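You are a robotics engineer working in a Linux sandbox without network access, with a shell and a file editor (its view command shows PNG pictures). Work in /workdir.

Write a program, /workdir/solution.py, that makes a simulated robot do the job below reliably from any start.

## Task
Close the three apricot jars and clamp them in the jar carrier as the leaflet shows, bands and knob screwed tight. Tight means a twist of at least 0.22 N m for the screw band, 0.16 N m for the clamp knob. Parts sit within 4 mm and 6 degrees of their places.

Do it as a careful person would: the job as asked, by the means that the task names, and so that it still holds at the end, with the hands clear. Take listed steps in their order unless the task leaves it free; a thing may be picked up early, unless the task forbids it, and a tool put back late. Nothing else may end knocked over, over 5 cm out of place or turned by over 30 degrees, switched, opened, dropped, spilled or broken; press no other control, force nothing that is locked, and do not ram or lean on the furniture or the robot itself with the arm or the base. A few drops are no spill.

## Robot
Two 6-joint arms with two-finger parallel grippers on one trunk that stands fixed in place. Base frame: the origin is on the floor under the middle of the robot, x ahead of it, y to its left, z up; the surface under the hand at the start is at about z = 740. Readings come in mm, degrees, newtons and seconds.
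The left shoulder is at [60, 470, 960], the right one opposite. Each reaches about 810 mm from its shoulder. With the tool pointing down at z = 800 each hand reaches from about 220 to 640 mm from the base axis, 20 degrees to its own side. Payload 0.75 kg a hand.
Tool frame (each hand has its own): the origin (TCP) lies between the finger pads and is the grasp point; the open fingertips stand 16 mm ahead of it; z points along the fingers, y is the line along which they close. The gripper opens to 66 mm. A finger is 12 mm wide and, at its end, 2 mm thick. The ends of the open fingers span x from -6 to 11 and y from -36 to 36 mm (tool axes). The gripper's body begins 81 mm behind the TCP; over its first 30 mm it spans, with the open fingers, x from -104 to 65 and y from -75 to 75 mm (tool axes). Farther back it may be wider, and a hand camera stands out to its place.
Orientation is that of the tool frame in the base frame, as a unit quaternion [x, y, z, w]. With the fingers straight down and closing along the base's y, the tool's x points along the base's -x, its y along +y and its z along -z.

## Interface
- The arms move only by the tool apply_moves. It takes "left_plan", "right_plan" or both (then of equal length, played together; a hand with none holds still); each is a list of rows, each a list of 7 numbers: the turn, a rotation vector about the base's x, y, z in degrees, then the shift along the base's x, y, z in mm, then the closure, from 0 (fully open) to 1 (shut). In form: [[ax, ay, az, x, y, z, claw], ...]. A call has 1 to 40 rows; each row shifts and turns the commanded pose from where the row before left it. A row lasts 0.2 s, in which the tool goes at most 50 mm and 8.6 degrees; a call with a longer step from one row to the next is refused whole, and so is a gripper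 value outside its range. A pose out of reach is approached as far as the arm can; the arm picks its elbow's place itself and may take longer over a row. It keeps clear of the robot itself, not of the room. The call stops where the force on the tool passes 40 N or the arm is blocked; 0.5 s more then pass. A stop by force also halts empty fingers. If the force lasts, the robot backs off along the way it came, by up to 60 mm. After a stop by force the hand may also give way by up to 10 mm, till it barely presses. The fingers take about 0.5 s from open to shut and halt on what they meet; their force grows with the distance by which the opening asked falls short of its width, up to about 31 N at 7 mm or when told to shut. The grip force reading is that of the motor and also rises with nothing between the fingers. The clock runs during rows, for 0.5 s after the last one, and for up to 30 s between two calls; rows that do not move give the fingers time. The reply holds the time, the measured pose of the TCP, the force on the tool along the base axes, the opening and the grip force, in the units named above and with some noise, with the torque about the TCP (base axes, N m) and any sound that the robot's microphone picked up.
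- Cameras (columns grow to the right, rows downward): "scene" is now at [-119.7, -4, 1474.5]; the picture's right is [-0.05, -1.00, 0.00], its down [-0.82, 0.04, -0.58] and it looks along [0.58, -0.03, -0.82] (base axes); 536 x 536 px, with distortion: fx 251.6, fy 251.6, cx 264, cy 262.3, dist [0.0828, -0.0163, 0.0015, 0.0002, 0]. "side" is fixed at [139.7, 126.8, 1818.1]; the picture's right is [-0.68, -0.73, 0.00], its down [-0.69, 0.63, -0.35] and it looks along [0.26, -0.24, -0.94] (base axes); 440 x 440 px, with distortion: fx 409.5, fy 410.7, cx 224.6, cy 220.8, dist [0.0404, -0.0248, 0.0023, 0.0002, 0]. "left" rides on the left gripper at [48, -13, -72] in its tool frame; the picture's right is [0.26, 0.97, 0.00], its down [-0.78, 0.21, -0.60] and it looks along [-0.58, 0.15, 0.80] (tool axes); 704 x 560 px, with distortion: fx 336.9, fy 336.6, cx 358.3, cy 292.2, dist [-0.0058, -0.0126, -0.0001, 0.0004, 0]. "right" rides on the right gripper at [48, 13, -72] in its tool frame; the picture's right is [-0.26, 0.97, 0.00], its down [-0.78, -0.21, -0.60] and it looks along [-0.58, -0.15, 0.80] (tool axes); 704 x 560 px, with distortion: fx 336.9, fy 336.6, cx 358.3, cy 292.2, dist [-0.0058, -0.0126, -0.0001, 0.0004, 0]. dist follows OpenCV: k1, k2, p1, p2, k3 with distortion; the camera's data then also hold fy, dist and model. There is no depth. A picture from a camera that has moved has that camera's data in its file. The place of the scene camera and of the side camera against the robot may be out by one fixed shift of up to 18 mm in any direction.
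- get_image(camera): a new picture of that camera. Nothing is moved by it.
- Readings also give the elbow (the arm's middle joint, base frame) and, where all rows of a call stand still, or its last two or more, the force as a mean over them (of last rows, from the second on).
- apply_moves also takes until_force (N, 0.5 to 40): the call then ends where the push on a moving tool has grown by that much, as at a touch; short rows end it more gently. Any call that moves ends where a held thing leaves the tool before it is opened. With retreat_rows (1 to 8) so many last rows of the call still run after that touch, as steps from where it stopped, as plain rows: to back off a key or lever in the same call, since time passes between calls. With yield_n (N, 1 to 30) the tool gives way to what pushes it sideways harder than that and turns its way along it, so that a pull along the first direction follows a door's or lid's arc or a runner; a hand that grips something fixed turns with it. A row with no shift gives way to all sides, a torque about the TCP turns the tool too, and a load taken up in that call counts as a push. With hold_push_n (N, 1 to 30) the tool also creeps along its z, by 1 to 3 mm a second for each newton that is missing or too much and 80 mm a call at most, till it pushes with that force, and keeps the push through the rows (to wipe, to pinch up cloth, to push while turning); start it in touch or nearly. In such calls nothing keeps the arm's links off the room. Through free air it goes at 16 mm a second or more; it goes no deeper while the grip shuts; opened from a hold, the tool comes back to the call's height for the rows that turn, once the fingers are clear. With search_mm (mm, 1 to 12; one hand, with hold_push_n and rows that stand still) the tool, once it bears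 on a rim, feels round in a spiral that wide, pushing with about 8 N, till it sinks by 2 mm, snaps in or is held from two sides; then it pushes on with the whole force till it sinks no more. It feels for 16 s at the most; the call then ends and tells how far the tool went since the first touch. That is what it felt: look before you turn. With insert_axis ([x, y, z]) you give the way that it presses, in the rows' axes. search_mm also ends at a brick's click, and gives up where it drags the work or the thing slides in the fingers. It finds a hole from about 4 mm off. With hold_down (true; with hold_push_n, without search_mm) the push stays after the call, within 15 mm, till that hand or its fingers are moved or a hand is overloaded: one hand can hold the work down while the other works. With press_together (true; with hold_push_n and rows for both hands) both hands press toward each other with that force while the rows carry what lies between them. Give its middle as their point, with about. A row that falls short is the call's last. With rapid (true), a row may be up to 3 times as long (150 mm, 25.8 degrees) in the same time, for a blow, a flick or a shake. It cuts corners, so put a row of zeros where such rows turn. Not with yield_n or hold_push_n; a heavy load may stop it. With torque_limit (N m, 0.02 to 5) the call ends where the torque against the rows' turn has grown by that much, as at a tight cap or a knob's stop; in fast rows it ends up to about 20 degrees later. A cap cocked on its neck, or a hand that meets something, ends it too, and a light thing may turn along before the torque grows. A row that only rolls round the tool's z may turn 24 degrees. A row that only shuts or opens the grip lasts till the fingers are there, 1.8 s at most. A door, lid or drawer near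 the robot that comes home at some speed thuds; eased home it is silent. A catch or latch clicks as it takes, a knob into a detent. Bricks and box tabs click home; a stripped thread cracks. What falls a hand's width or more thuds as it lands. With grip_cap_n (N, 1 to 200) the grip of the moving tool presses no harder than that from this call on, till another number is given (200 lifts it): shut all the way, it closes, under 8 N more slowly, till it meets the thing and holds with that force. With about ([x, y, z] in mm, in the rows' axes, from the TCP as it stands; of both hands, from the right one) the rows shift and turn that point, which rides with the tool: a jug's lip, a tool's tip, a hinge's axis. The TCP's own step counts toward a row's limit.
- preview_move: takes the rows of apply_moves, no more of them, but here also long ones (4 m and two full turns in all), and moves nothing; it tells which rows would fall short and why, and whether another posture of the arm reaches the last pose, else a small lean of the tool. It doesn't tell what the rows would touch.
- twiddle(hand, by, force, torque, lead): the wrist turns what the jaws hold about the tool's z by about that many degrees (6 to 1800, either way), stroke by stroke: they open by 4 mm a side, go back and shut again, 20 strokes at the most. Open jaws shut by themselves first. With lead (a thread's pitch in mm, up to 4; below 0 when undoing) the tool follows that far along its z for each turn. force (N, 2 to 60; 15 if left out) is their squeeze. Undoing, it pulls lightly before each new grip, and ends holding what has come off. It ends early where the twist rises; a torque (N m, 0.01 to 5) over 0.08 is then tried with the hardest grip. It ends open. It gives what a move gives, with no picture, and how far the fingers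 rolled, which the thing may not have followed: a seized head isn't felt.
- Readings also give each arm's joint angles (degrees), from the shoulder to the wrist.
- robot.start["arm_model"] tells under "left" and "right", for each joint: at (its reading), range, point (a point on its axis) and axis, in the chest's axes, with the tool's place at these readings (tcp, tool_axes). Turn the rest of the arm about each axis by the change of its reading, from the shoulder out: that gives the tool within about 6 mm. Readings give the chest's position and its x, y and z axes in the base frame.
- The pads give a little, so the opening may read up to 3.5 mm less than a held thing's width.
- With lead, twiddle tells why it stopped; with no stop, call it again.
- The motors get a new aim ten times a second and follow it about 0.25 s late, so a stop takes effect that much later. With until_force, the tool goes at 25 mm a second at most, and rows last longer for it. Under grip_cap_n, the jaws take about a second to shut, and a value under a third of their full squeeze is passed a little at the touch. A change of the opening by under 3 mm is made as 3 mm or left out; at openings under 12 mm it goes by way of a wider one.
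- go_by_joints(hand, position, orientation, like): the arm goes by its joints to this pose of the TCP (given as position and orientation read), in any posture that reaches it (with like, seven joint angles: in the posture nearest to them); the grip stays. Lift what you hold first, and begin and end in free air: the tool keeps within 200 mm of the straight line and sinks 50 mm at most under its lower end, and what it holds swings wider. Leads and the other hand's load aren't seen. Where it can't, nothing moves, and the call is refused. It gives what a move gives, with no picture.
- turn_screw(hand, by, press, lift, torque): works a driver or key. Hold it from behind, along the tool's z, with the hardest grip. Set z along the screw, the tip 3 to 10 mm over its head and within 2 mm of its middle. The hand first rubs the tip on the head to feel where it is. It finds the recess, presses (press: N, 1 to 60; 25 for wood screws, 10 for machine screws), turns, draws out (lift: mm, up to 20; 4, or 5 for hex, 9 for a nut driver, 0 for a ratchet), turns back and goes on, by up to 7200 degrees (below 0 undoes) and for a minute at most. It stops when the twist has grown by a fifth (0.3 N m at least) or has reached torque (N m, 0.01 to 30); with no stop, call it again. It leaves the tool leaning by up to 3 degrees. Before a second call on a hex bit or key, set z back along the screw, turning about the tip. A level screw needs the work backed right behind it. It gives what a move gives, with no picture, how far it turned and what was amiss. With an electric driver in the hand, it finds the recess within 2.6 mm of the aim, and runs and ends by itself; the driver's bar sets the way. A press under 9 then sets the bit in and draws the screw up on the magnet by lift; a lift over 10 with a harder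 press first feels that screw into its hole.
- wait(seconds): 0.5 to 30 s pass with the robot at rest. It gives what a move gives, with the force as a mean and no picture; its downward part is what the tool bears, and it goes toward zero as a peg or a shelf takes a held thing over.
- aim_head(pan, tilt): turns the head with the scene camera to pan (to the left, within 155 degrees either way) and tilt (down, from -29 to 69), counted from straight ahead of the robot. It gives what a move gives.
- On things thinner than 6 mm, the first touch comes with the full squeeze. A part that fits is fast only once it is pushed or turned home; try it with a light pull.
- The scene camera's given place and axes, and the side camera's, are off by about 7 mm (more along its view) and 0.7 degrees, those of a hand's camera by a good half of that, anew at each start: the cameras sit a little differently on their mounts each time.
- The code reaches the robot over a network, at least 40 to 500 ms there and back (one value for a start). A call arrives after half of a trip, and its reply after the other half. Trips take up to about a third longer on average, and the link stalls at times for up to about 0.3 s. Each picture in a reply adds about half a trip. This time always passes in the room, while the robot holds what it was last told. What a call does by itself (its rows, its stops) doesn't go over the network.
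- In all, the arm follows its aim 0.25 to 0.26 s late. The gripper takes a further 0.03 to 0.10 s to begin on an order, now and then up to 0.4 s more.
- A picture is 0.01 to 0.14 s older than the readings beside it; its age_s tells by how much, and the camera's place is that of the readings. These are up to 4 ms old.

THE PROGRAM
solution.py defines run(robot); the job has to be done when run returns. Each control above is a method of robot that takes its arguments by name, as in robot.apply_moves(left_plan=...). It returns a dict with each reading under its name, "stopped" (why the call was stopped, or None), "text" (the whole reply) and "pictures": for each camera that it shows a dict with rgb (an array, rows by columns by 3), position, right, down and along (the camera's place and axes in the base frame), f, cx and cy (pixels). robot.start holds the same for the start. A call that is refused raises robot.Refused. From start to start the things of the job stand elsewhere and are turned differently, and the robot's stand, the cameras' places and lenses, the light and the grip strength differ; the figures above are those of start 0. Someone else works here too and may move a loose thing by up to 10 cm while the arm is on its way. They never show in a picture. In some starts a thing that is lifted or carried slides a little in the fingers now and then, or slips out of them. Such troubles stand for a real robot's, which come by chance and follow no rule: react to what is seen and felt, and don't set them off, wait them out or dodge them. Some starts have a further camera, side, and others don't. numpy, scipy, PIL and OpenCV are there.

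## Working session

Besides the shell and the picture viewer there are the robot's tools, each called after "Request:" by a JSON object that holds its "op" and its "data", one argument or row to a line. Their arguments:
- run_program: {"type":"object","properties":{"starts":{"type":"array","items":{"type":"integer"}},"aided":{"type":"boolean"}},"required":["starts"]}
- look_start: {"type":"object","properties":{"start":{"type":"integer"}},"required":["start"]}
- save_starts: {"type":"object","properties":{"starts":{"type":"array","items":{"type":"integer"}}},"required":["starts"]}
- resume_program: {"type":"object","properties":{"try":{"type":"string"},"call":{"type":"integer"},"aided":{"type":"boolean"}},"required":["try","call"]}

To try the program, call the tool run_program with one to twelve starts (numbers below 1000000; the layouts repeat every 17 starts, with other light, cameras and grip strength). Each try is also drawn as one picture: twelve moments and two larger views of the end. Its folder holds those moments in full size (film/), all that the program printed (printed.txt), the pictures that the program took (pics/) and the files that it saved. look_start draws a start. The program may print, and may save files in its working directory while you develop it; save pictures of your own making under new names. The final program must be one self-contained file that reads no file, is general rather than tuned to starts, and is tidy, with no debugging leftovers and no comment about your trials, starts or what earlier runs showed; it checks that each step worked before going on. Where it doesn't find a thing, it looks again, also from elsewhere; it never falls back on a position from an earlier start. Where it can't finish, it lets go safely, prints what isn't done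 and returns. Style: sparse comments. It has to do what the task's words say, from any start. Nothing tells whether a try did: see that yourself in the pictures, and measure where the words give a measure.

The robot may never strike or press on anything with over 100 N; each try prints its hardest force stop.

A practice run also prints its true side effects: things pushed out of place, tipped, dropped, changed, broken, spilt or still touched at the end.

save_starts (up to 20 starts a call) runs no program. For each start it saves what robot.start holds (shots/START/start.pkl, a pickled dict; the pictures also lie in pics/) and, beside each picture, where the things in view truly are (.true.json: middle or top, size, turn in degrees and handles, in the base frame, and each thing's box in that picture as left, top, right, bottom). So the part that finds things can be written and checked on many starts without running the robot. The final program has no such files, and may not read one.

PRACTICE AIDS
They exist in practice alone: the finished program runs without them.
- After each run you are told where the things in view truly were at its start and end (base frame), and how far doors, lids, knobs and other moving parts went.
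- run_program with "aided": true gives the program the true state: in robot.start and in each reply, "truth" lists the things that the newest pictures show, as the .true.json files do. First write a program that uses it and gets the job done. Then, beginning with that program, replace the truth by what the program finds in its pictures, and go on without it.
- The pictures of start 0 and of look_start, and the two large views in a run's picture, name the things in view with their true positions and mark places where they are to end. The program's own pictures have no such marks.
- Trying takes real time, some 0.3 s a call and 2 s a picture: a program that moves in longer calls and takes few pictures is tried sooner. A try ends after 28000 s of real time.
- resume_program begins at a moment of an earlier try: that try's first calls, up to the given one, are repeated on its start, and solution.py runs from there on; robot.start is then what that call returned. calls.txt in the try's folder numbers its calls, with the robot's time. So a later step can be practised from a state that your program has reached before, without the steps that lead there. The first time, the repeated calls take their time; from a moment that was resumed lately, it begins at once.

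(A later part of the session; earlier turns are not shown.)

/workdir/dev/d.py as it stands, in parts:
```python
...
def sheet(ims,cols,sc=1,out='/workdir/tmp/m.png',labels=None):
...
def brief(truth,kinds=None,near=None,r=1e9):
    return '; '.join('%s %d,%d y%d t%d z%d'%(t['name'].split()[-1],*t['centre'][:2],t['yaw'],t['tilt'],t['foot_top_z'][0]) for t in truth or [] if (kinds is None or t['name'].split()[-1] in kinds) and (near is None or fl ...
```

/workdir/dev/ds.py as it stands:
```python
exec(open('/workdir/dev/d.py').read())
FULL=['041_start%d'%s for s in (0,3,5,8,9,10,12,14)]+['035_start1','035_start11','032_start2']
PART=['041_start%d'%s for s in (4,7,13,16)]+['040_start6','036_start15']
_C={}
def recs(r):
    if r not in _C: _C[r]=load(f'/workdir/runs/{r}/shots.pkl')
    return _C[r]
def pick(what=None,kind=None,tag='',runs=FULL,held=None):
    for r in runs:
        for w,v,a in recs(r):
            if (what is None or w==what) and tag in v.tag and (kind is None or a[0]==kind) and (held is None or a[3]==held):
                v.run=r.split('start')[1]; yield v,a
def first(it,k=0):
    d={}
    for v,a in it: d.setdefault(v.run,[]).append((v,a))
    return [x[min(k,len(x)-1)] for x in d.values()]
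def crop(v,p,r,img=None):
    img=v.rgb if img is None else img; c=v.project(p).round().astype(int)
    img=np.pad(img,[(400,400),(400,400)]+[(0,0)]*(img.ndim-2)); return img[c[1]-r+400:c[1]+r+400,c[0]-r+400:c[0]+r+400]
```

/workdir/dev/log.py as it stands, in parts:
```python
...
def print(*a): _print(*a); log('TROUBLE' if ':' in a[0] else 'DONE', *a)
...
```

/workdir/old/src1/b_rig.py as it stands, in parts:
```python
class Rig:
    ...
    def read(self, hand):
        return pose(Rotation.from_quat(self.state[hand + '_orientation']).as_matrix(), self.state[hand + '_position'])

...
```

Request:
{"op": "run_program", "data": {
  "starts": [7,4,11,16,6,27,20,22,25,26,29,31],
  "aided": true
}}

```text
start 7: the program ran to its end; ended at 1895 s after 1107 calls; force stops 0; side effects: none; picture: runs/043_start7/film.png
truly, at the start (base frame, mm): jar carrier middle [373.0, 74.0, 806.0], turned -170.0 degrees; apricot jar middle [584.0, -99.0, 785.0], turned 145.0 degrees; sealing lid middle [364.0, -316.0, 746.0], turned -46.0 degrees; apricot jar middle [520.0, 427.0, 785.0], turned -141.0 degrees; sealing lid middle [505.0, -258.0, 746.0], turned 54.0 degrees; apricot jar middle [401.0, 225.0, 785.0], turned 77.0 degrees; sealing lid middle [523.0, -476.0, 746.0], turned -85.0 degrees; clamp star middle [650.0, 139.0, 748.0], turned -177.0 degrees; screw band middle [389.0, -95.0, 750.0], turned 171.0 degrees; screw band middle [636.0, -243.0, 750.0], turned 153.0 degrees; screw band middle [529.0, -386.0, 750.0], turned 160.0 degrees; clamp knob middle [315.0, -166.0, 754.0], turned 117.0 degrees
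truly, at the end (base frame, mm): jar carrier middle [304.0, -4.0, 806.0], turned 148.0 degrees; apricot jar middle [277.0, -47.0, 793.0], turned 167.0 degrees; sealing lid middle [356.0, -5.0, 838.0], turned -78.0 degrees; apricot jar middle [279.0, 42.0, 793.0], turned 164.0 degrees; sealing lid middle [278.0, -47.0, 838.0], turned 86.0 degrees; apricot jar middle [355.0, -5.0, 793.0], turned 119.0 degrees; sealing lid middle [280.0, 41.0, 838.0], turned 36.0 degrees; clamp star middle [295.0, -17.0, 856.0], turned 149.0 degrees; screw band middle [279.0, 42.0, 838.0], turned 59.0 degrees; screw band middle [277.0, -47.0, 838.0], turned -13.0 degrees; screw band middle [355.0, -5.0, 838.0], turned -36.0 degrees; clamp knob middle [304.0, -4.0, 879.0], turned 132.0 degrees
setting on jar 1: the jar is not where it was
setting on the star: the left arm was stopped in row 5 (left hand): the held thing left the tool
The jars are closed and clamped.

start 4: the program ran to its end; ended at 695 s after 434 calls; force stops 1, the hardest at 46 N; side effects: jc jar2 is still touched; picture: runs/043_start4/film.png
truly, at the start (base frame, mm): jar carrier middle [517.0, -49.0, 806.0], turned -90.0 degrees; apricot jar middle [354.0, 79.0, 785.0], turned 174.0 degrees; sealing lid middle [539.0, -216.0, 746.0], turned -152.0 degrees; apricot jar middle [397.0, 437.0, 785.0], turned -177.0 degrees; sealing lid middle [266.0, -298.0, 746.0], turned -37.0 degrees; apricot jar middle [389.0, 290.0, 785.0], turned 22.0 degrees; sealing lid middle [628.0, -343.0, 746.0], turned 10.0 degrees; clamp star middle [602.0, 182.0, 748.0], turned -118.0 degrees; screw band middle [363.0, -265.0, 750.0], turned 88.0 degrees; screw band middle [334.0, -4.0, 750.0], turned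 -178.0 degrees; screw band middle [443.0, -279.0, 750.0], turned -67.0 degrees; clamp knob middle [552.0, -417.0, 754.0], turned -14.0 degrees
truly, at the end (base frame, mm): jar carrier middle [306.0, 1.0, 806.0], turned -90.0 degrees; apricot jar middle [510.0, 345.0, 785.0], turned -147.0 degrees; sealing lid middle [539.0, -216.0, 746.0], turned -152.0 degrees; apricot jar middle [358.0, 0.0, 793.0], turned -171.0 degrees; sealing lid middle [266.0, -298.0, 746.0], turned -37.0 degrees; apricot jar middle [387.0, 398.0, 785.0], turned -35.0 degrees; sealing lid middle [628.0, -343.0, 746.0], turned 10.0 degrees; clamp star middle [602.0, 182.0, 748.0], turned -118.0 degrees; screw band middle [363.0, -265.0, 750.0], turned 88.0 degrees; screw band middle [366.0, -396.0, 750.0], turned 137.0 degrees; screw band middle [443.0, -279.0, 750.0], turned -67.0 degrees; clamp knob middle [552.0, -417.0, 754.0], turned -14.0 degrees
setting on jar 2: the left arm was stopped in row 4 (left hand): the held thing left the tool
setting on jar 2: the left arm was stopped in row 5 (left hand): the force on the tool passed its limit at 46 N (the readings are from after the stop)
setting on jar 2: something is under the jar
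setting on jar 2: something is under the jar
letting go: something is under the jar
letting go: something is under the jar
letting go: something is under the jar
Not done: setting on jar 2, setting on jar 3, setting on lid 1, setting on lid 2, setting on lid 3, setting on band 1, setting on band 2, setting on band 3, tightening band 1, tightening band 2, tightening band 3, setting on the star, setting on the knob, tightening the knob

start 11: the program ran to its end; ended at 1897 s after 1060 calls; force stops 0; side effects: none; picture: runs/043_start11/film.png
truly, at the start (base frame, mm): jar carrier middle [370.0, -37.0, 806.0], turned -1.0 degrees; apricot jar middle [310.0, 117.0, 785.0], turned -105.0 degrees; sealing lid middle [572.0, -172.0, 746.0], turned 144.0 degrees; apricot jar middle [451.0, 306.0, 785.0], turned 177.0 degrees; sealing lid middle [454.0, -594.0, 746.0], turned -112.0 degrees; apricot jar middle [656.0, -72.0, 785.0], turned 136.0 degrees; sealing lid middle [651.0, -184.0, 746.0], turned 66.0 degrees; clamp star middle [579.0, 113.0, 748.0], turned -152.0 degrees; screw band middle [497.0, -261.0, 750.0], turned 29.0 degrees; screw band middle [599.0, -347.0, 750.0], turned -89.0 degrees; screw band middle [670.0, -268.0, 750.0], turned -15.0 degrees; clamp knob middle [486.0, -493.0, 754.0], turned -31.0 degrees
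truly, at the end (base frame, mm): jar carrier middle [302.0, -6.0, 806.0], turned 28.0 degrees; apricot jar middle [354.0, -8.0, 793.0], turned -52.0 degrees; sealing lid middle [278.0, 40.0, 838.0], turned -127.0 degrees; apricot jar middle [277.0, 40.0, 793.0], turned 137.0 degrees; sealing lid middle [354.0, -8.0, 838.0], turned -97.0 degrees; apricot jar middle [275.0, -50.0, 793.0], turned 158.0 degrees; sealing lid middle [274.0, -49.0, 838.0], turned 95.0 degrees; clamp star middle [294.0, -20.0, 856.0], turned 149.0 degrees; screw band middle [354.0, -8.0, 838.0], turned 171.0 degrees; screw band middle [277.0, 40.0, 838.0], turned -167.0 degrees; screw band middle [275.0, -50.0, 838.0], turned -160.0 degrees; clamp knob middle [302.0, -6.0, 879.0], turned 41.0 degrees
setting on band 1: the band is not where it was
The jars are closed and clamped.

start 16: the program ran to its end; ended at 1915 s after 1060 calls; force stops 0; side effects: none; picture: runs/043_start16/film.png
truly, at the start (base frame, mm): jar carrier middle [392.0, 41.0, 806.0], turned 31.0 degrees; apricot jar middle [648.0, 174.0, 785.0], turned 48.0 degrees; sealing lid middle [647.0, -217.0, 746.0], turned 65.0 degrees; apricot jar middle [470.0, 274.0, 785.0], turned 1.0 degrees; sealing lid middle [647.0, -336.0, 746.0], turned -169.0 degrees; apricot jar middle [265.0, 211.0, 785.0], turned 169.0 degrees; sealing lid middle [346.0, -147.0, 746.0], turned 161.0 degrees; clamp star middle [563.0, 442.0, 748.0], turned 31.0 degrees; screw band middle [324.0, -276.0, 750.0], turned -166.0 degrees; screw band middle [414.0, -274.0, 750.0], turned -62.0 degrees; screw band middle [602.0, -103.0, 750.0], turned 162.0 degrees; clamp knob middle [550.0, 21.0, 754.0], turned -1.0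 degrees
truly, at the end (base frame, mm): jar carrier middle [295.0, 5.0, 806.0], turned 30.0 degrees; apricot jar middle [270.0, -40.0, 793.0], turned -45.0 degrees; sealing lid middle [270.0, -41.0, 838.0], turned 103.0 degrees; apricot jar middle [268.0, 50.0, 793.0], turned -24.0 degrees; sealing lid middle [268.0, 51.0, 838.0], turned -61.0 degrees; apricot jar middle [347.0, 6.0, 793.0], turned -140.0 degrees; sealing lid middle [347.0, 7.0, 838.0], turned 115.0 degrees; clamp star middle [287.0, 19.0, 856.0], turned 30.0 degrees; screw band middle [347.0, 6.0, 838.0], turned -38.0 degrees; screw band middle [268.0, 50.0, 838.0], turned -167.0 degrees; screw band middle [270.0, -40.0, 838.0], turned -10.0 degrees; clamp knob middle [295.0, 5.0, 879.0], turned -67.0 degrees
setting on jar 2: the jar is not where it was
The jars are closed and clamped.

start 6: the program ran to its end; ended at 1799 s after 1038 calls; force stops 0; side effects: none; picture: runs/043_start6/film.png
truly, at the start (base frame, mm): jar carrier middle [561.0, 22.0, 806.0], turned 5.0 degrees; apricot jar middle [366.0, -20.0, 785.0], turned 44.0 degrees; sealing lid middle [458.0, -175.0, 746.0], turned -53.0 degrees; apricot jar middle [322.0, 296.0, 785.0], turned -109.0 degrees; sealing lid middle [601.0, -405.0, 746.0], turned 178.0 degrees; apricot jar middle [323.0, 117.0, 785.0], turned 144.0 degrees; sealing lid middle [500.0, -384.0, 746.0], turned -14.0 degrees; clamp star middle [563.0, 255.0, 748.0], turned 174.0 degrees; screw band middle [455.0, -299.0, 750.0], turned 158.0 degrees; screw band middle [574.0, -334.0, 750.0], turned -1.0 degrees; screw band middle [697.0, -123.0, 750.0], turned -162.0 degrees; clamp knob middle [548.0, -189.0, 754.0], turned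 81.0 degrees
truly, at the end (base frame, mm): jar carrier middle [303.0, 4.0, 806.0], turned 31.0 degrees; apricot jar middle [354.0, 4.0, 793.0], turned -12.0 degrees; sealing lid middle [275.0, 48.0, 838.0], turned 31.0 degrees; apricot jar middle [275.0, 48.0, 793.0], turned 154.0 degrees; sealing lid middle [279.0, -40.0, 838.0], turned -98.0 degrees; apricot jar middle [278.0, -41.0, 793.0], turned 76.0 degrees; sealing lid middle [354.0, 3.0, 838.0], turned -25.0 degrees; clamp star middle [294.0, -10.0, 856.0], turned 151.0 degrees; screw band middle [354.0, 4.0, 838.0], turned -49.0 degrees; screw band middle [275.0, 48.0, 838.0], turned -91.0 degrees; screw band middle [278.0, -41.0, 838.0], turned 46.0 degrees; clamp knob middle [303.0, 4.0, 879.0], turned 128.0 degrees
setting up the carrier: the left hand does not get to its place
setting on jar 2: the jar is not where it was
The jars are closed and clamped.

start 27: the program ran to its end; ended at 2390 s after 1086 calls; force stops 0; side effects: none; picture: runs/043_start27/film.png
truly, at the start (base frame, mm): jar carrier middle [477.0, -185.0, 806.0], turned 27.0 degrees; apricot jar middle [433.0, 23.0, 785.0], turned 83.0 degrees; sealing lid middle [284.0, -346.0, 746.0], turned -36.0 degrees; apricot jar middle [493.0, 243.0, 785.0], turned 31.0 degrees; sealing lid middle [605.0, -565.0, 746.0], turned -82.0 degrees; apricot jar middle [398.0, 130.0, 785.0], turned 137.0 degrees; sealing lid middle [701.0, -182.0, 746.0], turned 22.0 degrees; clamp star middle [569.0, 77.0, 748.0], turned -89.0 degrees; screw band middle [559.0, -421.0, 750.0], turned -8.0 degrees; screw band middle [296.0, -480.0, 750.0], turned -124.0 degrees; screw band middle [679.0, -380.0, 750.0], turned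 179.0 degrees; clamp knob middle [726.0, -285.0, 754.0], turned 99.0 degrees
truly, at the end (base frame, mm): jar carrier middle [304.0, -2.0, 806.0], turned 30.0 degrees; apricot jar middle [355.0, -2.0, 793.0], turned 138.0 degrees; sealing lid middle [355.0, -2.0, 838.0], turned -65.0 degrees; apricot jar middle [278.0, -47.0, 793.0], turned -61.0 degrees; sealing lid middle [277.0, 42.0, 838.0], turned 38.0 degrees; apricot jar middle [277.0, 42.0, 793.0], turned 121.0 degrees; sealing lid middle [279.0, -47.0, 838.0], turned 53.0 degrees; clamp star middle [319.0, -3.0, 856.0], turned -89.0 degrees; screw band middle [277.0, 42.0, 838.0], turned -89.0 degrees; screw band middle [355.0, -2.0, 838.0], turned 54.0 degrees; screw band middle [278.0, -47.0, 838.0], turned 47.0 degrees; clamp knob middle [304.0, -2.0, 879.0], turned -17.0 degrees
setting up the carrier: the jar is not where it was
setting on lid 3: the lid is not held as it should be
setting on the knob: the table is not in sight
The jars are closed and clamped.

start 20: the program ran to its end; ended at 2400 s after 1199 calls; force stops 0; side effects: none; picture: runs/043_start20/film.png
truly, at the start (base frame, mm): jar carrier middle [569.0, -83.0, 806.0], turned -79.0 degrees; apricot jar middle [475.0, 392.0, 785.0], turned -178.0 degrees; sealing lid middle [412.0, -369.0, 746.0], turned -148.0 degrees; apricot jar middle [459.0, 229.0, 785.0], turned -84.0 degrees; sealing lid middle [311.0, -141.0, 746.0], turned 60.0 degrees; apricot jar middle [295.0, -38.0, 785.0], turned -41.0 degrees; sealing lid middle [569.0, -285.0, 746.0], turned 6.0 degrees; clamp star middle [610.0, 176.0, 748.0], turned -87.0 degrees; screw band middle [683.0, -356.0, 750.0], turned 54.0 degrees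; screw band middle [398.0, -6.0, 750.0], turned 162.0 degrees; screw band middle [595.0, -430.0, 750.0], turned -95.0 degrees; clamp knob middle [560.0, -224.0, 754.0], turned 177.0 degrees
truly, at the end (base frame, mm): jar carrier middle [305.0, 2.0, 806.0], turned -92.0 degrees; apricot jar middle [357.0, 1.0, 793.0], turned -165.0 degrees; sealing lid middle [357.0, 0.0, 838.0], turned -163.0 degrees; apricot jar middle [278.0, -42.0, 793.0], turned -176.0 degrees; sealing lid middle [281.0, 46.0, 838.0], turned 116.0 degrees; apricot jar middle [281.0, 46.0, 793.0], turned 19.0 degrees; sealing lid middle [279.0, -42.0, 838.0], turned 47.0 degrees; clamp star middle [320.0, 2.0, 856.0], turned -92.0 degrees; screw band middle [278.0, -42.0, 838.0], turned -91.0 degrees; screw band middle [357.0, 1.0, 838.0], turned -91.0 degrees; screw band middle [281.0, 46.0, 838.0], turned -178.0 degrees; clamp knob middle [305.0, 2.0, 879.0], turned 166.0 degrees
setting up the carrier: the right arm was stopped in row 6 (right hand): the held thing left the tool
setting on lid 1: the right arm was stopped in row 5 (right hand): the held thing left the tool
setting on the star: the left arm was stopped in row 6 (left hand): the held thing left the tool
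The jars are closed and clamped.

start 22: the program ran to its end; ended at 2213 s after 1037 calls; force stops 0; side effects: none; picture: runs/043_start22/film.png
truly, at the start (base frame, mm): jar carrier middle [577.0, 112.0, 806.0], turned 66.0 degrees; apricot jar middle [337.0, 467.0, 785.0], turned -132.0 degrees; sealing lid middle [450.0, -72.0, 746.0], turned -22.0 degrees; apricot jar middle [367.0, 336.0, 785.0], turned 13.0 degrees; sealing lid middle [393.0, 185.0, 746.0], turned 74.0 degrees; apricot jar middle [283.0, 122.0, 785.0], turned 30.0 degrees; sealing lid middle [515.0, -342.0, 746.0], turned -110.0 degrees; clamp star middle [607.0, 500.0, 748.0], turned -122.0 degrees; screw band middle [608.0, -271.0, 750.0], turned 3.0 degrees; screw band middle [437.0, -222.0, 750.0], turned 125.0 degrees; screw band middle [287.0, -252.0, 750.0], turned -164.0 degrees; clamp knob middle [608.0, -58.0, 754.0], turned -127.0 degrees
truly, at the end (base frame, mm): jar carrier middle [304.0, -4.0, 806.0], turned 30.0 degrees; apricot jar middle [355.0, -5.0, 793.0], turned -132.0 degrees; sealing lid middle [278.0, -48.0, 838.0], turned 25.0 degrees; apricot jar middle [279.0, 41.0, 793.0], turned -70.0 degrees; sealing lid middle [355.0, -5.0, 838.0], turned 116.0 degrees; apricot jar middle [278.0, -48.0, 793.0], turned -32.0 degrees; sealing lid middle [279.0, 41.0, 838.0], turned -2.0 degrees; clamp star middle [295.0, -19.0, 856.0], turned 150.0 degrees; screw band middle [278.0, -48.0, 838.0], turned -138.0 degrees; screw band middle [279.0, 41.0, 838.0], turned 14.0 degrees; screw band middle [355.0, -5.0, 838.0], turned -48.0 degrees; clamp knob middle [304.0, -4.0, 879.0], turned -94.0 degrees
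setting up the carrier: the carrier is not where it was
setting on jar 2: the jar is not held as it should be
The jars are closed and clamped.

start 25: the program ran to its end; ended at 942 s after 531 calls; force stops 0; side effects: none; picture: runs/043_start25/film.png
truly, at the start (base frame, mm): jar carrier middle [593.0, 33.0, 806.0], turned -142.0 degrees; apricot jar middle [314.0, 398.0, 785.0], turned -154.0 degrees; sealing lid middle [428.0, -4.0, 746.0], turned 1.0 degrees; apricot jar middle [489.0, 201.0, 785.0], turned -90.0 degrees; sealing lid middle [414.0, 86.0, 746.0], turned 103.0 degrees; apricot jar middle [422.0, 407.0, 785.0], turned 135.0 degrees; sealing lid middle [400.0, -127.0, 746.0], turned 38.0 degrees; clamp star middle [641.0, 268.0, 748.0], turned -180.0 degrees; screw band middle [611.0, -371.0, 750.0], turned 139.0 degrees; screw band middle [503.0, -281.0, 750.0], turned 162.0 degrees; screw band middle [587.0, -274.0, 750.0], turned -175.0 degrees; clamp knob middle [415.0, -269.0, 754.0], turned -139.0 degrees
truly, at the end (base frame, mm): jar carrier middle [302.0, 2.0, 806.0], turned 150.0 degrees; apricot jar middle [355.0, 2.0, 793.0], turned -136.0 degrees; sealing lid middle [428.0, -4.0, 746.0], turned 1.0 degrees; apricot jar middle [277.0, -43.0, 793.0], turned -179.0 degrees; sealing lid middle [356.0, 2.0, 838.0], turned 149.0 degrees; apricot jar middle [277.0, 48.0, 793.0], turned 83.0 degrees; sealing lid middle [277.0, 48.0, 838.0], turned 113.0 degrees; clamp star middle [641.0, 268.0, 748.0], turned -180.0 degrees; screw band middle [611.0, -371.0, 750.0], turned 139.0 degrees; screw band middle [503.0, -281.0, 750.0], turned 162.0 degrees; screw band middle [587.0, -274.0, 750.0], turned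 -175.0 degrees; clamp knob middle [415.0, -269.0, 754.0], turned -139.0 degrees
setting on lid 3: there is no room around the lid
setting on lid 3: there is no room around the lid
setting on lid 3: there is no room around the lid
setting on lid 3: there is no room around the lid
Not done: setting on lid 3, setting on band 1, setting on band 2, setting on band 3, tightening band 1, tightening band 2, tightening band 3, setting on the star, setting on the knob, tightening the knob

start 26: the program ran to its end; ended at 2437 s after 1316 calls; force stops 0; side effects: jc star is still touched; picture: runs/043_start26/film.png
truly, at the start (base frame, mm): jar carrier middle [411.0, -68.0, 806.0], turned -27.0 degrees; apricot jar middle [353.0, 124.0, 785.0], turned -165.0 degrees; sealing lid middle [350.0, -298.0, 746.0], turned 171.0 degrees; apricot jar middle [479.0, 254.0, 785.0], turned -126.0 degrees; sealing lid middle [607.0, -121.0, 746.0], turned -73.0 degrees; apricot jar middle [636.0, 367.0, 785.0], turned -74.0 degrees; sealing lid middle [693.0, -230.0, 746.0], turned -155.0 degrees; clamp star middle [662.0, 127.0, 748.0], turned 89.0 degrees; screw band middle [623.0, -334.0, 750.0], turned -109.0 degrees; screw band middle [515.0, -360.0, 750.0], turned -29.0 degrees; screw band middle [626.0, -455.0, 750.0], turned 89.0 degrees; clamp knob middle [506.0, -228.0, 754.0], turned -112.0 degrees
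truly, at the end (base frame, mm): jar carrier middle [303.0, 2.0, 806.0], turned 29.0 degrees; apricot jar middle [354.0, 2.0, 793.0], turned -136.0 degrees; sealing lid middle [353.0, 2.0, 838.0], turned 140.0 degrees; apricot jar middle [278.0, 47.0, 793.0], turned -161.0 degrees; sealing lid middle [277.0, 46.0, 838.0], turned 14.0 degrees; apricot jar middle [276.0, -42.0, 793.0], turned 177.0 degrees; sealing lid middle [276.0, -41.0, 838.0], turned -113.0 degrees; clamp star middle [510.0, 253.0, 771.0], turned 89.0 degrees; screw band middle [276.0, -42.0, 838.0], turned 98.0 degrees; screw band middle [354.0, 2.0, 838.0], turned 121.0 degrees; screw band middle [278.0, 47.0, 838.0], turned 24.0 degrees; clamp knob middle [506.0, -228.0, 754.0], turned -112.0 degrees; leaflet middle [868.0, 140.0, 873.0], turned -98.0 degrees
setting on jar 1: the jar did not go on
setting on jar 1: the jar is not where it was
setting on jar 2: the left arm was stopped in row 5 (left hand): the held thing left the tool
setting on the star: the star is not held as it should be
setting on the star: the star is not held as it should be
setting on the star: the star is not held as it should be
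setting on the star: the star is not held as it should be
letting go: the star is not held as it should be
letting go: the star is not held as it should be
letting go: the star is not held as it should be
Not done: setting on the star, setting on the knob, tightening the knob

start 29: the program ran to its end; ended at 1765 s after 959 calls; force stops 0; side effects: none; picture: runs/043_start29/film.png
truly, at the start (base frame, mm): jar carrier middle [454.0, -11.0, 806.0], turned -86.0 degrees; apricot jar middle [409.0, 165.0, 785.0], turned 122.0 degrees; sealing lid middle [425.0, -349.0, 746.0], turned 48.0 degrees; apricot jar middle [399.0, 316.0, 785.0], turned -79.0 degrees; sealing lid middle [512.0, -163.0, 746.0], turned 47.0 degrees; apricot jar middle [469.0, 400.0, 785.0], turned 171.0 degrees; sealing lid middle [364.0, -169.0, 746.0], turned -64.0 degrees; clamp star middle [581.0, 237.0, 748.0], turned 103.0 degrees; screw band middle [671.0, -348.0, 750.0], turned -25.0 degrees; screw band middle [469.0, -247.0, 750.0], turned -111.0 degrees; screw band middle [582.0, -321.0, 750.0], turned 153.0 degrees; clamp knob middle [587.0, -237.0, 754.0], turned -166.0 degrees
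truly, at the end (base frame, mm): jar carrier middle [303.0, 0.0, 806.0], turned -89.0 degrees; apricot jar middle [278.0, -44.0, 793.0], turned 43.0 degrees; sealing lid middle [356.0, 1.0, 838.0], turned 30.0 degrees; apricot jar middle [355.0, 0.0, 793.0], turned -52.0 degrees; sealing lid middle [279.0, -44.0, 838.0], turned 71.0 degrees; apricot jar middle [277.0, 44.0, 793.0], turned 125.0 degrees; sealing lid middle [277.0, 45.0, 838.0], turned 13.0 degrees; clamp star middle [295.0, 13.0, 856.0], turned 31.0 degrees; screw band middle [278.0, -44.0, 838.0], turned -159.0 degrees; screw band middle [355.0, 0.0, 838.0], turned 12.0 degrees; screw band middle [277.0, 44.0, 838.0], turned 75.0 degrees; clamp knob middle [303.0, 0.0, 879.0], turned -117.0 degrees
setting on the star: the left arm was stopped in row 9 (left hand): the held thing left the tool
The jars are closed and clamped.

start 31: the program ran to its end; ended at 1342 s after 694 calls; force stops 0; side effects: none; picture: runs/043_start31/film.png
truly, at the start (base frame, mm): jar carrier middle [559.0, -11.0, 806.0], turned -103.0 degrees; apricot jar middle [391.0, -85.0, 785.0], turned -47.0 degrees; sealing lid middle [499.0, -173.0, 746.0], turned 112.0 degrees; apricot jar middle [589.0, 389.0, 785.0], turned -162.0 degrees; sealing lid middle [544.0, -261.0, 746.0], turned -89.0 degrees; apricot jar middle [320.0, 151.0, 785.0], turned 135.0 degrees; sealing lid middle [544.0, -496.0, 746.0], turned 141.0 degrees; clamp star middle [529.0, 229.0, 748.0], turned -107.0 degrees; screw band middle [692.0, -323.0, 750.0], turned -67.0 degrees; screw band middle [394.0, -326.0, 750.0], turned -10.0 degrees; screw band middle [673.0, -201.0, 750.0], turned 99.0 degrees; clamp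 knob middle [575.0, -200.0, 754.0], turned 83.0 degrees
truly, at the end (base frame, mm): jar carrier middle [303.0, -1.0, 806.0], turned -90.0 degrees; apricot jar middle [278.0, 45.0, 793.0], turned 20.0 degrees; sealing lid middle [355.0, -2.0, 838.0], turned 79.0 degrees; apricot jar middle [277.0, -46.0, 793.0], turned 86.0 degrees; sealing lid middle [277.0, -46.0, 838.0], turned -54.0 degrees; apricot jar middle [356.0, -2.0, 793.0], turned -174.0 degrees; sealing lid middle [278.0, 46.0, 838.0], turned -98.0 degrees; clamp star middle [529.0, 229.0, 748.0], turned -107.0 degrees; screw band middle [578.0, -394.0, 750.0], turned -71.0 degrees; screw band middle [356.0, -2.0, 844.0], turned -34.0 degrees; screw band middle [673.0, -201.0, 750.0], turned 99.0 degrees; clamp knob middle [575.0, -200.0, 754.0], turned 83.0 degrees
setting on lid 2: the lid does not sit in its place
setting on band 2: a lid is not on its jar
setting on band 2: a lid is not on its jar
setting on band 2: a lid is not on its jar
setting on band 2: a lid is not on its jar
Not done: setting on band 2, setting on band 3, tightening band 1, tightening band 2, tightening band 3, setting on the star, setting on the knob, tightening the knob
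```

```bash
cd /workdir; python dev/st.py 43; echo; for s in 4 25 31; do echo "== $s"; grep -nE "NONE|TROUBLE|force|unsettled|short|CAP|BAD|SOUND|refused|end cpu" runs/043_start$s/out.txt | cut -c1-190 | head -24; done
```

```text
band grab 41 xy [0.4 4.5] z [-0.8  0.4  5.4] tilt [0. 0.] e [ 98. 100.] c 96.0
band insp 82 xy [0.9 2. ] z [-1.5  0.1  3.1] tilt [0.4 1.1] e [87. 95.] c 42.0
band offer 56 xy [0.1 0.7] z [-4.   0.   0.3] tilt [0.2 1.2] e [ 89. 100.] c 66.0
band pick 41 xy [0.7 2.2] z [-0.6  0.3  1.2] tilt [0.2 1.1] e [ 94. 100.] c 69.0
band stand 13 xy [0.1 0.3] z [-0.1  0.   0.1] tilt [0.1 0.2] e [100. 100.] c 90.0
fallen jar grab 3 xy [0.9 2.9] z [-1.7 -1.5  0.4] tilt [0. 0.] e [47. 82.] c 98.0
fallen jar pick 2 xy [1.2 2.2] z [-5.2 -2.9 -0.5] tilt [1.4 2.5] e [44. 61.] c 99.0
jar grab 51 xy [0.5 6.6] z [-4.7  0.3  3. ] tilt [0. 0.] e [56. 72.] c 65.0
jar insp 34 xy [0.8 1.5] z [-2.8 -1.   0.1] tilt [0.8 1.8] e [68. 80.] c 87.0
jar offer 70 xy [0.1 1. ] z [-5.9  0.   0.2] tilt [0.1 1.2] e [70. 86.] c 63.0
jar pick 50 xy [0.7 2.5] z [-3.   0.3  3. ] tilt [0.3 2.5] e [33. 87.] c 49.0
jar stand 20 xy [0.1 2.2] z [-6.2 -0.   3.2] tilt [0.2 2.2] e [42. 79.] c 59.0
knob grab 14 xy [0.9 5.6] z [-0.5  0.2  6.6] tilt [0. 0.] e [73. 95.] c 84.0
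knob insp 24 xy [1.2 1.6] z [-1.8 -0.6  1.6] tilt [0.5 1. ] e [84. 96.] c 83.0
knob offer 16 xy [0.2 0.9] z [-2.1 -0.1  0. ] tilt [0.4 2.3] e [86. 97.] c 95.0
knob pick 13 xy [0.7 1.4] z [-1.5 -0.4  0.3] tilt [1.1 1.7] e [81. 98.] c 82.0
knob stand 6 xy [0.5 1.4] z [-1.4 -0.2 -0.1] tilt [0.6 2. ] e [72. 81.] c 34.0
lid grab 46 xy [ 0.5 17.9] z [-1.1  0.3  5.9] tilt [0. 0.] e [88. 98.] c 100.0
lid insp 68 xy [1.3 3.7] z [-4.3 -0.8  0.4] tilt [0.7 1.8] e [ 94. 100.] c 84.0
lid offer 68 xy [0.1 1.6] z [-2.6 -0.1  2.7] tilt [0.5 3.2] e [90. 98.] c 50.0
lid pick 40 xy [0.8 1.8] z [-1.8  0.2  1.9] tilt [0.6 2.8] e [96. 98.] c 62.0
lid stand 9 xy [0.2 1.6] z [-0.5  0.   0.3] tilt [0.6 1.7] e [ 98. 100.] c 61.0
star grab 17 xy [0.4 3.7] z [-3.5 -0.2  3.6] tilt [0. 0.] e [89. 98.] c 97.0
star insp 8 xy [1.  1.3] z [-2.8 -0.7 -0.1] tilt [0.7 1.1] e [78. 86.] c 100.0
star offer 16 xy [0.2 1.7] z [-0.3  0.   1.8] tilt [0.4 2.1] e [89. 96.] c 83.0
star pick 14 xy [0.8 1.5] z [-2.4  0.3  2.3] tilt [0.7 1.8] e [92. 98.] c 79.0
star stand 5 xy [0.6 1.2] z [-1.2 -0.4  0.3] tilt [0.6 1. ] e [85. 96.] c 78.0
sits jar 34 [0.1 0.8 1.5] [-2.8 -1.   0.1] [0.2 0.8 1.8] [0. 0. 0.]
sits lid 35 [0.  1.2 3.7] [-4.1 -0.8  0.4] [0.  0.6 1.8] [0. 0. 0.]
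sits band 28 [0.1 0.8 1.7] [4.6 5.8 6.3] [0.1 0.4 0.8] [0. 0. 0.]
sits star 8 [0.6 1.  1.3] [-2.8 -0.7 -0.1] [0.2 0.7 1.1] [0.  0.2 0.5]
sits knob 8 [0.6 1.1 1.6] [4.7 5.5 5.7] [0.2 0.5 0.8] [0. 0. 0.]
setting up the carrier 254 [(358, '25'), (374, '31')]; setting on jar 70 [(167, '4'), (703, '26')]; setting on lid 65 [(118, '26'), (223, '31')]; setting on band 71 [(129, '20'), (131, '22')]; tightening band 157 [(192, '26'), (194, '27')]; setting on the star 104 [(147, '20'), (150, '27')]; setting on the knob 87 [(109, '16'), (134, '22')]; tightening the knob 247 [(253, '16'), (300, '27')]; 
== 4
30:411 #72 SOUND heard: thud
31:411 #72 force 2 offer/travel/move/_send2 stopped in row 4 (left hand): the held thing left the tool; the commanded pose is now the 
32:411 #72 TROUBLE setting on jar 2: the left arm was stopped in row 4 (left hand): the held thing left the tool
37:479 #88 force 36 grab/seize/move/_send2 
38:480 #88 force 3 _logged/settle/move/_send2 stopped in row 5 (left hand): the force on the tool passed its limit at 46 N (the readings
39:480 #88 TROUBLE setting on jar 2: the left arm was stopped in row 5 (left hand): the force on the tool passed its limit at 46 N (the readings are from after the stop)
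45:569 #105 short put_aside/travel/move/_send2 , approached as far as the arm can: row 22 (row 22: the arm can't take that pose from this posture; short by 2
47:579 #107 TROUBLE setting on jar 2: something is under the jar
49:598 #109 TROUBLE setting on jar 2: something is under the jar
51:627 #111 unsettled l stand [-1.9  0.7 -3.5  0.3  0.6  0.1] sag [ 0.1  0.8  0.6 -0.1  0.9 -0.4]
52:630 #111 force 30 stand/lower/nudge/_send2 
53:630 #111 TROUBLE letting go: something is under the jar
55:659 #113 unsettled l stand [-2.3  1.5 -3.1  0.1  0.5  0.1] sag [ 0.7  0.9  0.6 -0.1  0.9 -0.4]
56:662 #113 force 30 stand/lower/nudge/_send2 
57:662 #113 TROUBLE letting go: something is under the jar
59:692 #115 unsettled l stand [-2.7  0.6 -3.5  0.2  0.8 -0.1] sag [ 0.2  1.2  0.6  0.   1.  -0.2]
60:695 #115 force 32 stand/lower/nudge/_send2 
61:695 #115 TROUBLE letting go: something is under the jar
62:695 #115 TROUBLE Not done: setting on jar 2, setting on jar 3, setting on lid 1, setting on lid 2, setting on lid 3, setting on band 1, setting on band 2, setting on band 3, tightening ba
63:695 #115 end cpu 52 MB 252
== 25
23:420 #67 unsettled l set_on [ 0.1 -0.6  0.1  0.3  0.2  0.1] sag [-0.  -0.3  0.   0.   0.  -0.3]
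69:710 #102 TROUBLE setting on lid 3: there is no room around the lid
74:786 #118 TROUBLE setting on lid 3: there is no room around the lid
79:861 #134 TROUBLE setting on lid 3: there is no room around the lid
84:934 #150 TROUBLE setting on lid 3: there is no room around the lid
85:942 #150 TROUBLE Not done: setting on lid 3, setting on band 1, setting on band 2, setting on band 3, tightening band 1, tightening band 2, tightening band 3, setting on the star, setting
86:942 #150 end cpu 63 MB 253
== 31
23:438 #67 unsettled l set_on [-0.2  0.9 -0.6 -0.2 -0.2 -0. ] sag [ 0.1 -0.2 -0.5 -0.  -0.1  0.1]
66:761 #100 sits lid [-0.8  0.1 -4.  -1.2 -0.7 -0. ] BAD
72:809 #104 sits lid [-1.5  3.4 -3.8 -1.3 -0.7  0. ] BAD
78:854 #108 sits lid [-1.1  3.5 -4.1 -1.7 -0.6 -0. ] BAD
79:854 #108 TROUBLE setting on lid 2: the lid does not sit in its place
114:1111 #145 sits2 lid [-1.   3.5 -4.2 -1.3 -0.7  0. ] BAD
115:1111 #145 TROUBLE setting on band 2: a lid is not on its jar
121:1186 #160 sits2 lid [-1.   3.4 -4.  -1.5 -0.5  0. ] BAD
122:1186 #160 TROUBLE setting on band 2: a lid is not on its jar
128:1260 #175 sits2 lid [-1.   3.4 -4.3 -1.4 -0.4 -0. ] BAD
129:1260 #175 TROUBLE setting on band 2: a lid is not on its jar
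135:1336 #190 sits2 lid [-1.1  3.5 -4.1 -1.5 -0.4  0. ] BAD
136:1336 #190 TROUBLE setting on band 2: a lid is not on its jar
137:1342 #190 TROUBLE Not done: setting on band 2, setting on band 3, tightening band 1, tightening band 2, tightening band 3, setting on the star, setting on the knob, tightening the knob
138:1342 #190 end cpu 75 MB 250
```

```bash
cd /workdir; sed -n 24,50p runs/043_start4/out.txt | cut -c1-200; cat > tmp/a1.py <<'E'
exec(open('/workdir/dev/ds.py').read())
r='043_start4'; ims=[];lab=[]
for w,v,a in recs(r):
    if v.n in (71,72,87,88,89,104,105,106,107) and v.n not in lab:
        ims.append(v.rgb); lab.append(v.n); print(v.n,w,v.tag,brief(v.truth,['jar']))
sheet(ims,3,.6,labels=lab)
E
python tmp/a1.py
```

```text
389 #68 m jar <lambda>/fit/inspect [ 0.5 -0.8 -0.7 -0.1  0.7 -0. ] [ 78.9 100. ]
389 #68 sits jar [ 0.5 -0.8 -0.7 -0.1  0.7 -0. ] 
389 #68 setting on jar 2 call 247
394 #69 c <lambda>/fit/inspect [ 0.2 -0.3 -0.6 -0.4 -0.1 -0.1] 83
401 #71 m jar fit/pick/grab [-0.3  0.3  0.2  0.  -0.   0. ] [76.7 71.3]
409 #72 m jar <lambda>/fit/pick [-0.2 -0.   0.4  0.1  0.1 -0. ] [87.1 49.1]
411 #72 SOUND heard: thud
411 #72 force 2 offer/travel/move/_send2 stopped in row 4 (left hand): the held thing left the tool; the commanded pose is now the 
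411 #72 TROUBLE setting on jar 2: the left arm was stopped in row 4 (left hand): the held thing left the tool
458 #86 found [304.8   1.1] 0 [[77.9 41.  39.2]]
458 #86 stock l(629,-343) l(537,-214) l(264,-297) b(441,-279) s(585,189) f(444,335) k(548,-415) b(360,-264) b(365,-395)
458 #86 setting on jar 2 call 296
476 #88 m fallen jar shift/pick/grab [ 0.2  0.  -1.7  0.  -0.   0.3] [89.4 99.2]
479 #88 force 36 grab/seize/move/_send2 
480 #88 force 3 _logged/settle/move/_send2 stopped in row 5 (left hand): the force on the tool passed its limit at 46 N (the readings
480 #88 TROUBLE setting on jar 2: the left arm was stopped in row 5 (left hand): the force on the tool passed its limit at 46 N (the readings are from after the stop)
528 #102 found [304.9   0.1] 0 [[74.9 39.1 38.2]]
528 #102 stock l(537,-215) l(627,-342) s(585,188) l(264,-296) k(548,-415) b(441,-278) b(361,-264) b(365,-395) f(444,334) j(513,346)
528 #102 setting on jar 2 call 340
549 #104 m fallen jar shift/pick/grab [-1.2 -2.6 -1.5 -0.   0.  -0. ] [47.1 98. ]
561 #105 m fallen jar fetch/shift/pick [-1.9 -1.1 -5.2 -2.3  0.9 -0.2] [44.2 98.8]
569 #105 short put_aside/travel/move/_send2 , approached as far as the arm can: row 22 (row 22: the arm can't take that pose from this posture; short by 2
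574 #107 m jar put_aside/set_down/stand [-0.4  0.1  0.   0.   0.4  0. ] [48.9 99.7]
579 #107 TROUBLE setting on jar 2: something is under the jar
587 #109 m jar put_aside/set_down/stand [-1.3 -0.6  0.5 -1.1 -0.6 -0. ] [41.6 99.5]
598 #109 TROUBLE setting on jar 2: something is under the jar
606 #111 m jar put_aside/set_down/stand [-2.   1.   3.2  0.9  2.  -0.1] [47.  99.2]
71 measure fit/pick/grab jar 509,348 y-148 t0 z740; jar 358,0 y-171 t0 z748; jar 389,290 y22 t0 z740
72 measure <lambda>/fit/pick jar 509,348 y-148 t0 z740; jar 358,0 y-171 t0 z748; jar 388,290 y22 t0 z890
87 spot shift/pick/grab jar 509,347 y-148 t0 z740; jar 358,0 y-171 t0 z748; jar 445,332 y161 t91 z731
88 measure shift/pick/grab jar 509,347 y-148 t0 z740; jar 358,0 y-171 t0 z748; jar 445,332 y161 t91 z731
89 spot take_stock/survey jar 510,345 y-147 t0 z740; jar 358,0 y-171 t0 z748; jar 445,332 y161 t91 z731
104 measure shift/pick/grab jar 510,345 y-147 t0 z740; jar 358,0 y-171 t0 z748; jar 445,332 y161 t91 z731
105 measure fetch/shift/pick jar 510,345 y-147 t0 z740; jar 358,0 y-171 t0 z748; jar 444,333 y162 t91 z885
106 spot fetch/shift/put_aside jar 510,345 y-147 t0 z740; jar 358,0 y-171 t0 z748; jar 407,390 y-37 t168 z886
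107 measure put_aside/set_down/stand jar 510,345 y-147 t0 z740; jar 358,0 y-171 t0 z748; jar 384,399 y-30 t178 z751
```

View /workdir/tmp/m.png

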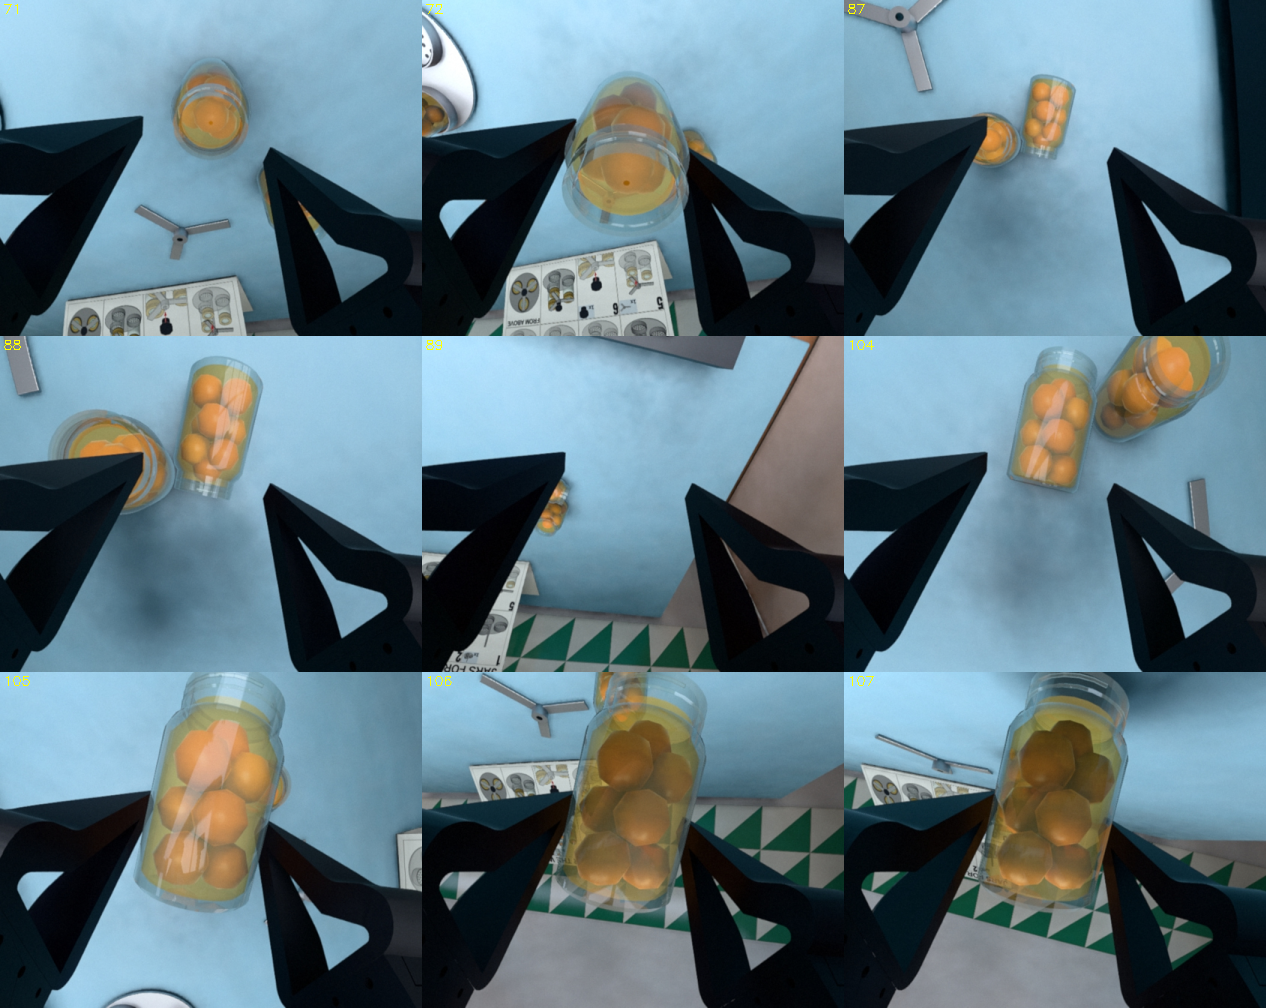

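```bash
cd /workdir; grep -nE "NONE|TROUBLE|force|short|CAP|BAD|SOUND|refused" runs/043_start26/out.txt | cut -c1-170 | head -20; grep -n "on jar 1 call" -A22 runs/043_start26/out.txt | head -42 | cut -c1-170; grep -n "on the star call" -A8 runs/043_start26/out.txt | head -12 | cut -c1-170
```

```text
19:879 #57 TROUBLE setting on jar 1: the jar did not go on
25:982 #76 NONE jar fit/pick/grab [0.4 0. ]
26:982 #76 TROUBLE setting on jar 1: the jar is not where it was
42:1129 #101 force 3 pick/rise/move/_send2 stopped in row 5 (left hand): the held thing left the tool; the commanded pose is now the 
43:1129 #101 TROUBLE setting on jar 2: the left arm was stopped in row 5 (left hand): the held thing left the tool
185:2384 #213 NONE star put_aside/set_down/stand [88.8  0. ]
186:2384 #213 TROUBLE setting on the star: the star is not held as it should be
187:2392 #215 NONE star put_aside/set_down/stand [95.7  1.1]
188:2392 #215 TROUBLE setting on the star: the star is not held as it should be
189:2394 #215 short travel/rise/move/_send2 , approached as far as the arm can: row 4 (row 4: the arm can't take that pose from this posture; short by 24.
190:2401 #217 NONE star put_aside/set_down/stand [89.1  0.2]
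191:2401 #217 TROUBLE setting on the star: the star is not held as it should be
192:2403 #217 short travel/rise/move/_send2 , approached as far as the arm can: row 4 (row 4: the arm can't take that pose from this posture; short by 18.
193:2410 #219 NONE star put_aside/set_down/stand [88.9  0.2]
194:2410 #219 TROUBLE setting on the star: the star is not held as it should be
195:2412 #219 short travel/rise/move/_send2 , approached as far as the arm can: row 4 (row 4: the arm can't take that pose from this posture; short by 19.
196:2419 #221 NONE star put_aside/set_down/stand [93.8  0. ]
197:2419 #221 TROUBLE letting go: the star is not held as it should be
198:2428 #223 NONE star put_aside/set_down/stand [97.9  1.5]
199:2428 #223 TROUBLE letting go: the star is not held as it should be
10:255 #50 setting on jar 1 call 146
11-264 #51 c <lambda>/fit/inspect [ 0.3  0.3  0.1  0.1 -0.1  0. ] 95
12-272 #53 m jar fit/pick/grab [ 0.   0.5  0.2 -0.  -0.   0. ] [81.8 74.8]
13-285 #54 m jar <lambda>/fit/pick [ 0.7  0.4  0.3  0.  -0.1 -0. ] [91.  89.4]
14-289 #55 c fit/put_on/offer [-0.3 -0.2  0.1 -0.2  0.2 -0. ] 96
15-292 #56 m jar fit/put_on/offer [-0.2 -0.1 -2.3 -0.1  0.1  0. ] [85.  90.8]
16-294 #57 m jar fit/put_on/offer [ 0.  -0.  -0.1 -0.1  0.1 -0. ] [87. 93.]
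17-612 #57 unsettled l set_on [-0.4  0.6 -0.6 -0.2  0.1  0. ] sag [-0.  -0.3  0.3  0.1 -0.3 -0.1]
18-735 #57 unsettled l set_on [-0.1 -0.2 -0.9 -0.2 -0.1 -0.1] sag [-0.2 -0.3  0.5  0.1 -0.6 -0.1]
19-879 #57 TROUBLE setting on jar 1: the jar did not go on
20-890 #59 m jar put_aside/set_down/stand [-0.1  0.2 -6.2  0.3  0.2 -0. ] [89.1 80.9]
21-958 #73 found [305.1  -0.3] -1 [[80.3 41.1 38.6]]
22-958 #73 stock l(608,-129) l(349,-301) l(693,-236) b(622,-339) s(681,118) b(513,-365) k(505,-231) b(624,-460) j(643,360) j(483,247) j(338,272)
23:958 #73 setting on jar 1 call 540
24-974 #74 c <lambda>/fit/inspect [ 0.  -0.2 -0.1  0.1  0.1 -0.1] 94
25-982 #76 NONE jar fit/pick/grab [0.4 0. ]
26-982 #76 TROUBLE setting on jar 1: the jar is not where it was
27-1036 #90 found [304.9  -1. ] -1 [[83.5 43.1 38.5]]
28-1036 #90 stock l(349,-301) l(608,-127) b(622,-461) b(513,-365) l(693,-236) s(681,119) k(504,-232) b(621,-340) j(483,247) j(645,361) j(343,343)
29:1036 #90 setting on jar 1 call 584
30-1053 #91 c <lambda>/fit/inspect [ 0.4  0.6 -0.2  0.  -0.1 -0.1] 95
31-1062 #93 m jar fit/pick/grab [-0.5  0.1  0.4 -0.  -0.  -0. ] [75.1 90.3]
32-1073 #94 m jar <lambda>/fit/pick [0.6 0.4 0.6 0.1 0.2 0. ] [87.7 86.7]
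33-1077 #95 c fit/put_on/offer [-0.1 -0.1  0.1 -0.   0.2 -0. ] 94
34-1080 #96 m jar fit/put_on/offer [-0.8  0.  -5.9 -0.   0.7  0. ] [89.4 90.2]
35-1082 #97 m jar fit/put_on/offer [ 0.  0. -0.  0. -0. -0.] [89.6 89.7]
36-1106 #98 c <lambda>/fit/inspect [-0.2 -0.   0.  -0.   0.2 -0. ] 97
37-1106 #98 m jar <lambda>/fit/inspect [ 0.5 -0.6 -0.9 -0.   0.5 -0. ] [80.  98.8]
38-1106 #98 sits jar [ 0.5 -0.6 -0.9 -0.   0.5 -0. ] 
39-1106 #98 setting on jar 2 call 619
40-1111 #99 c <lambda>/fit/inspect [-0.  -0.4 -0.5 -0.3 -0.2 -0.1] 86
41-1119 #101 m jar fit/pick/grab [-0.1  0.4  0.6 -0.  -0.  -0. ] [79.4 78.9]
42-1129 #101 force 3 pick/rise/move/_send2 stopped in row 5 (left hand): the held thing left the tool; the commanded pose is now the 
43-1129 #101 TROUBLE setting on jar 2: the left arm was stopped in row 5 (left hand): the held thing left the tool
44-1185 #115 found [305.2  -0.1] -1 [[73.5 73.1 40.5]]
45-1185 #115 stock b(512,-365) b(622,-461) s(681,119) l(693,-236) l(609,-126) k(505,-231) l(349,-301) b(622,-340) j(643,361) j(480,249)
46-1185 #115 setting on jar 2 call 668
47-1203 #116 c <lambda>/fit/inspect [-0.1 -0.7 -0.2 -0.3 -0.2 -0.3] 88
48-1210 #118 m jar fit/pick/grab [-0.3  0.1  0.9 -0.   0.   0. ] [79.5 81.7]
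49-1220 #119 m jar <lambda>/fit/pick [-0.1  0.7  0.3 -0.  -0.   0. ] [90.9 85.5]
50-1224 #120 c fit/put_on/offer [-0.   0.2 -0.3 -0.2 -0.2  0.1] 84
51-1227 #121 m jar fit/put_on/offer [-0. -0.  0. -0.  0. -0.] [88.5 88.9]
182:2355 #208 setting on the star call 1268
183-2365 #210 m star shift/pick/grab [-1.2  1.2  1.6 -0.  -0.  -0.1] [100.   96.7]
184-2376 #211 m star fetch/shift/pick [ 0.2  0.3 -0.1  0.4 -0.2  0.2] [92.2 81.7]
185-2384 #213 NONE star put_aside/set_down/stand [88.8  0. ]
186-2384 #213 TROUBLE setting on the star: the star is not held as it should be
187-2392 #215 NONE star put_aside/set_down/stand [95.7  1.1]
188-2392 #215 TROUBLE setting on the star: the star is not held as it should be
189-2394 #215 short travel/rise/move/_send2 , approached as far as the arm can: row 4 (row 4: the arm can't take that pose from this posture; short by 24.
190-2401 #217 NONE star put_aside/set_down/stand [89.1  0.2]
```

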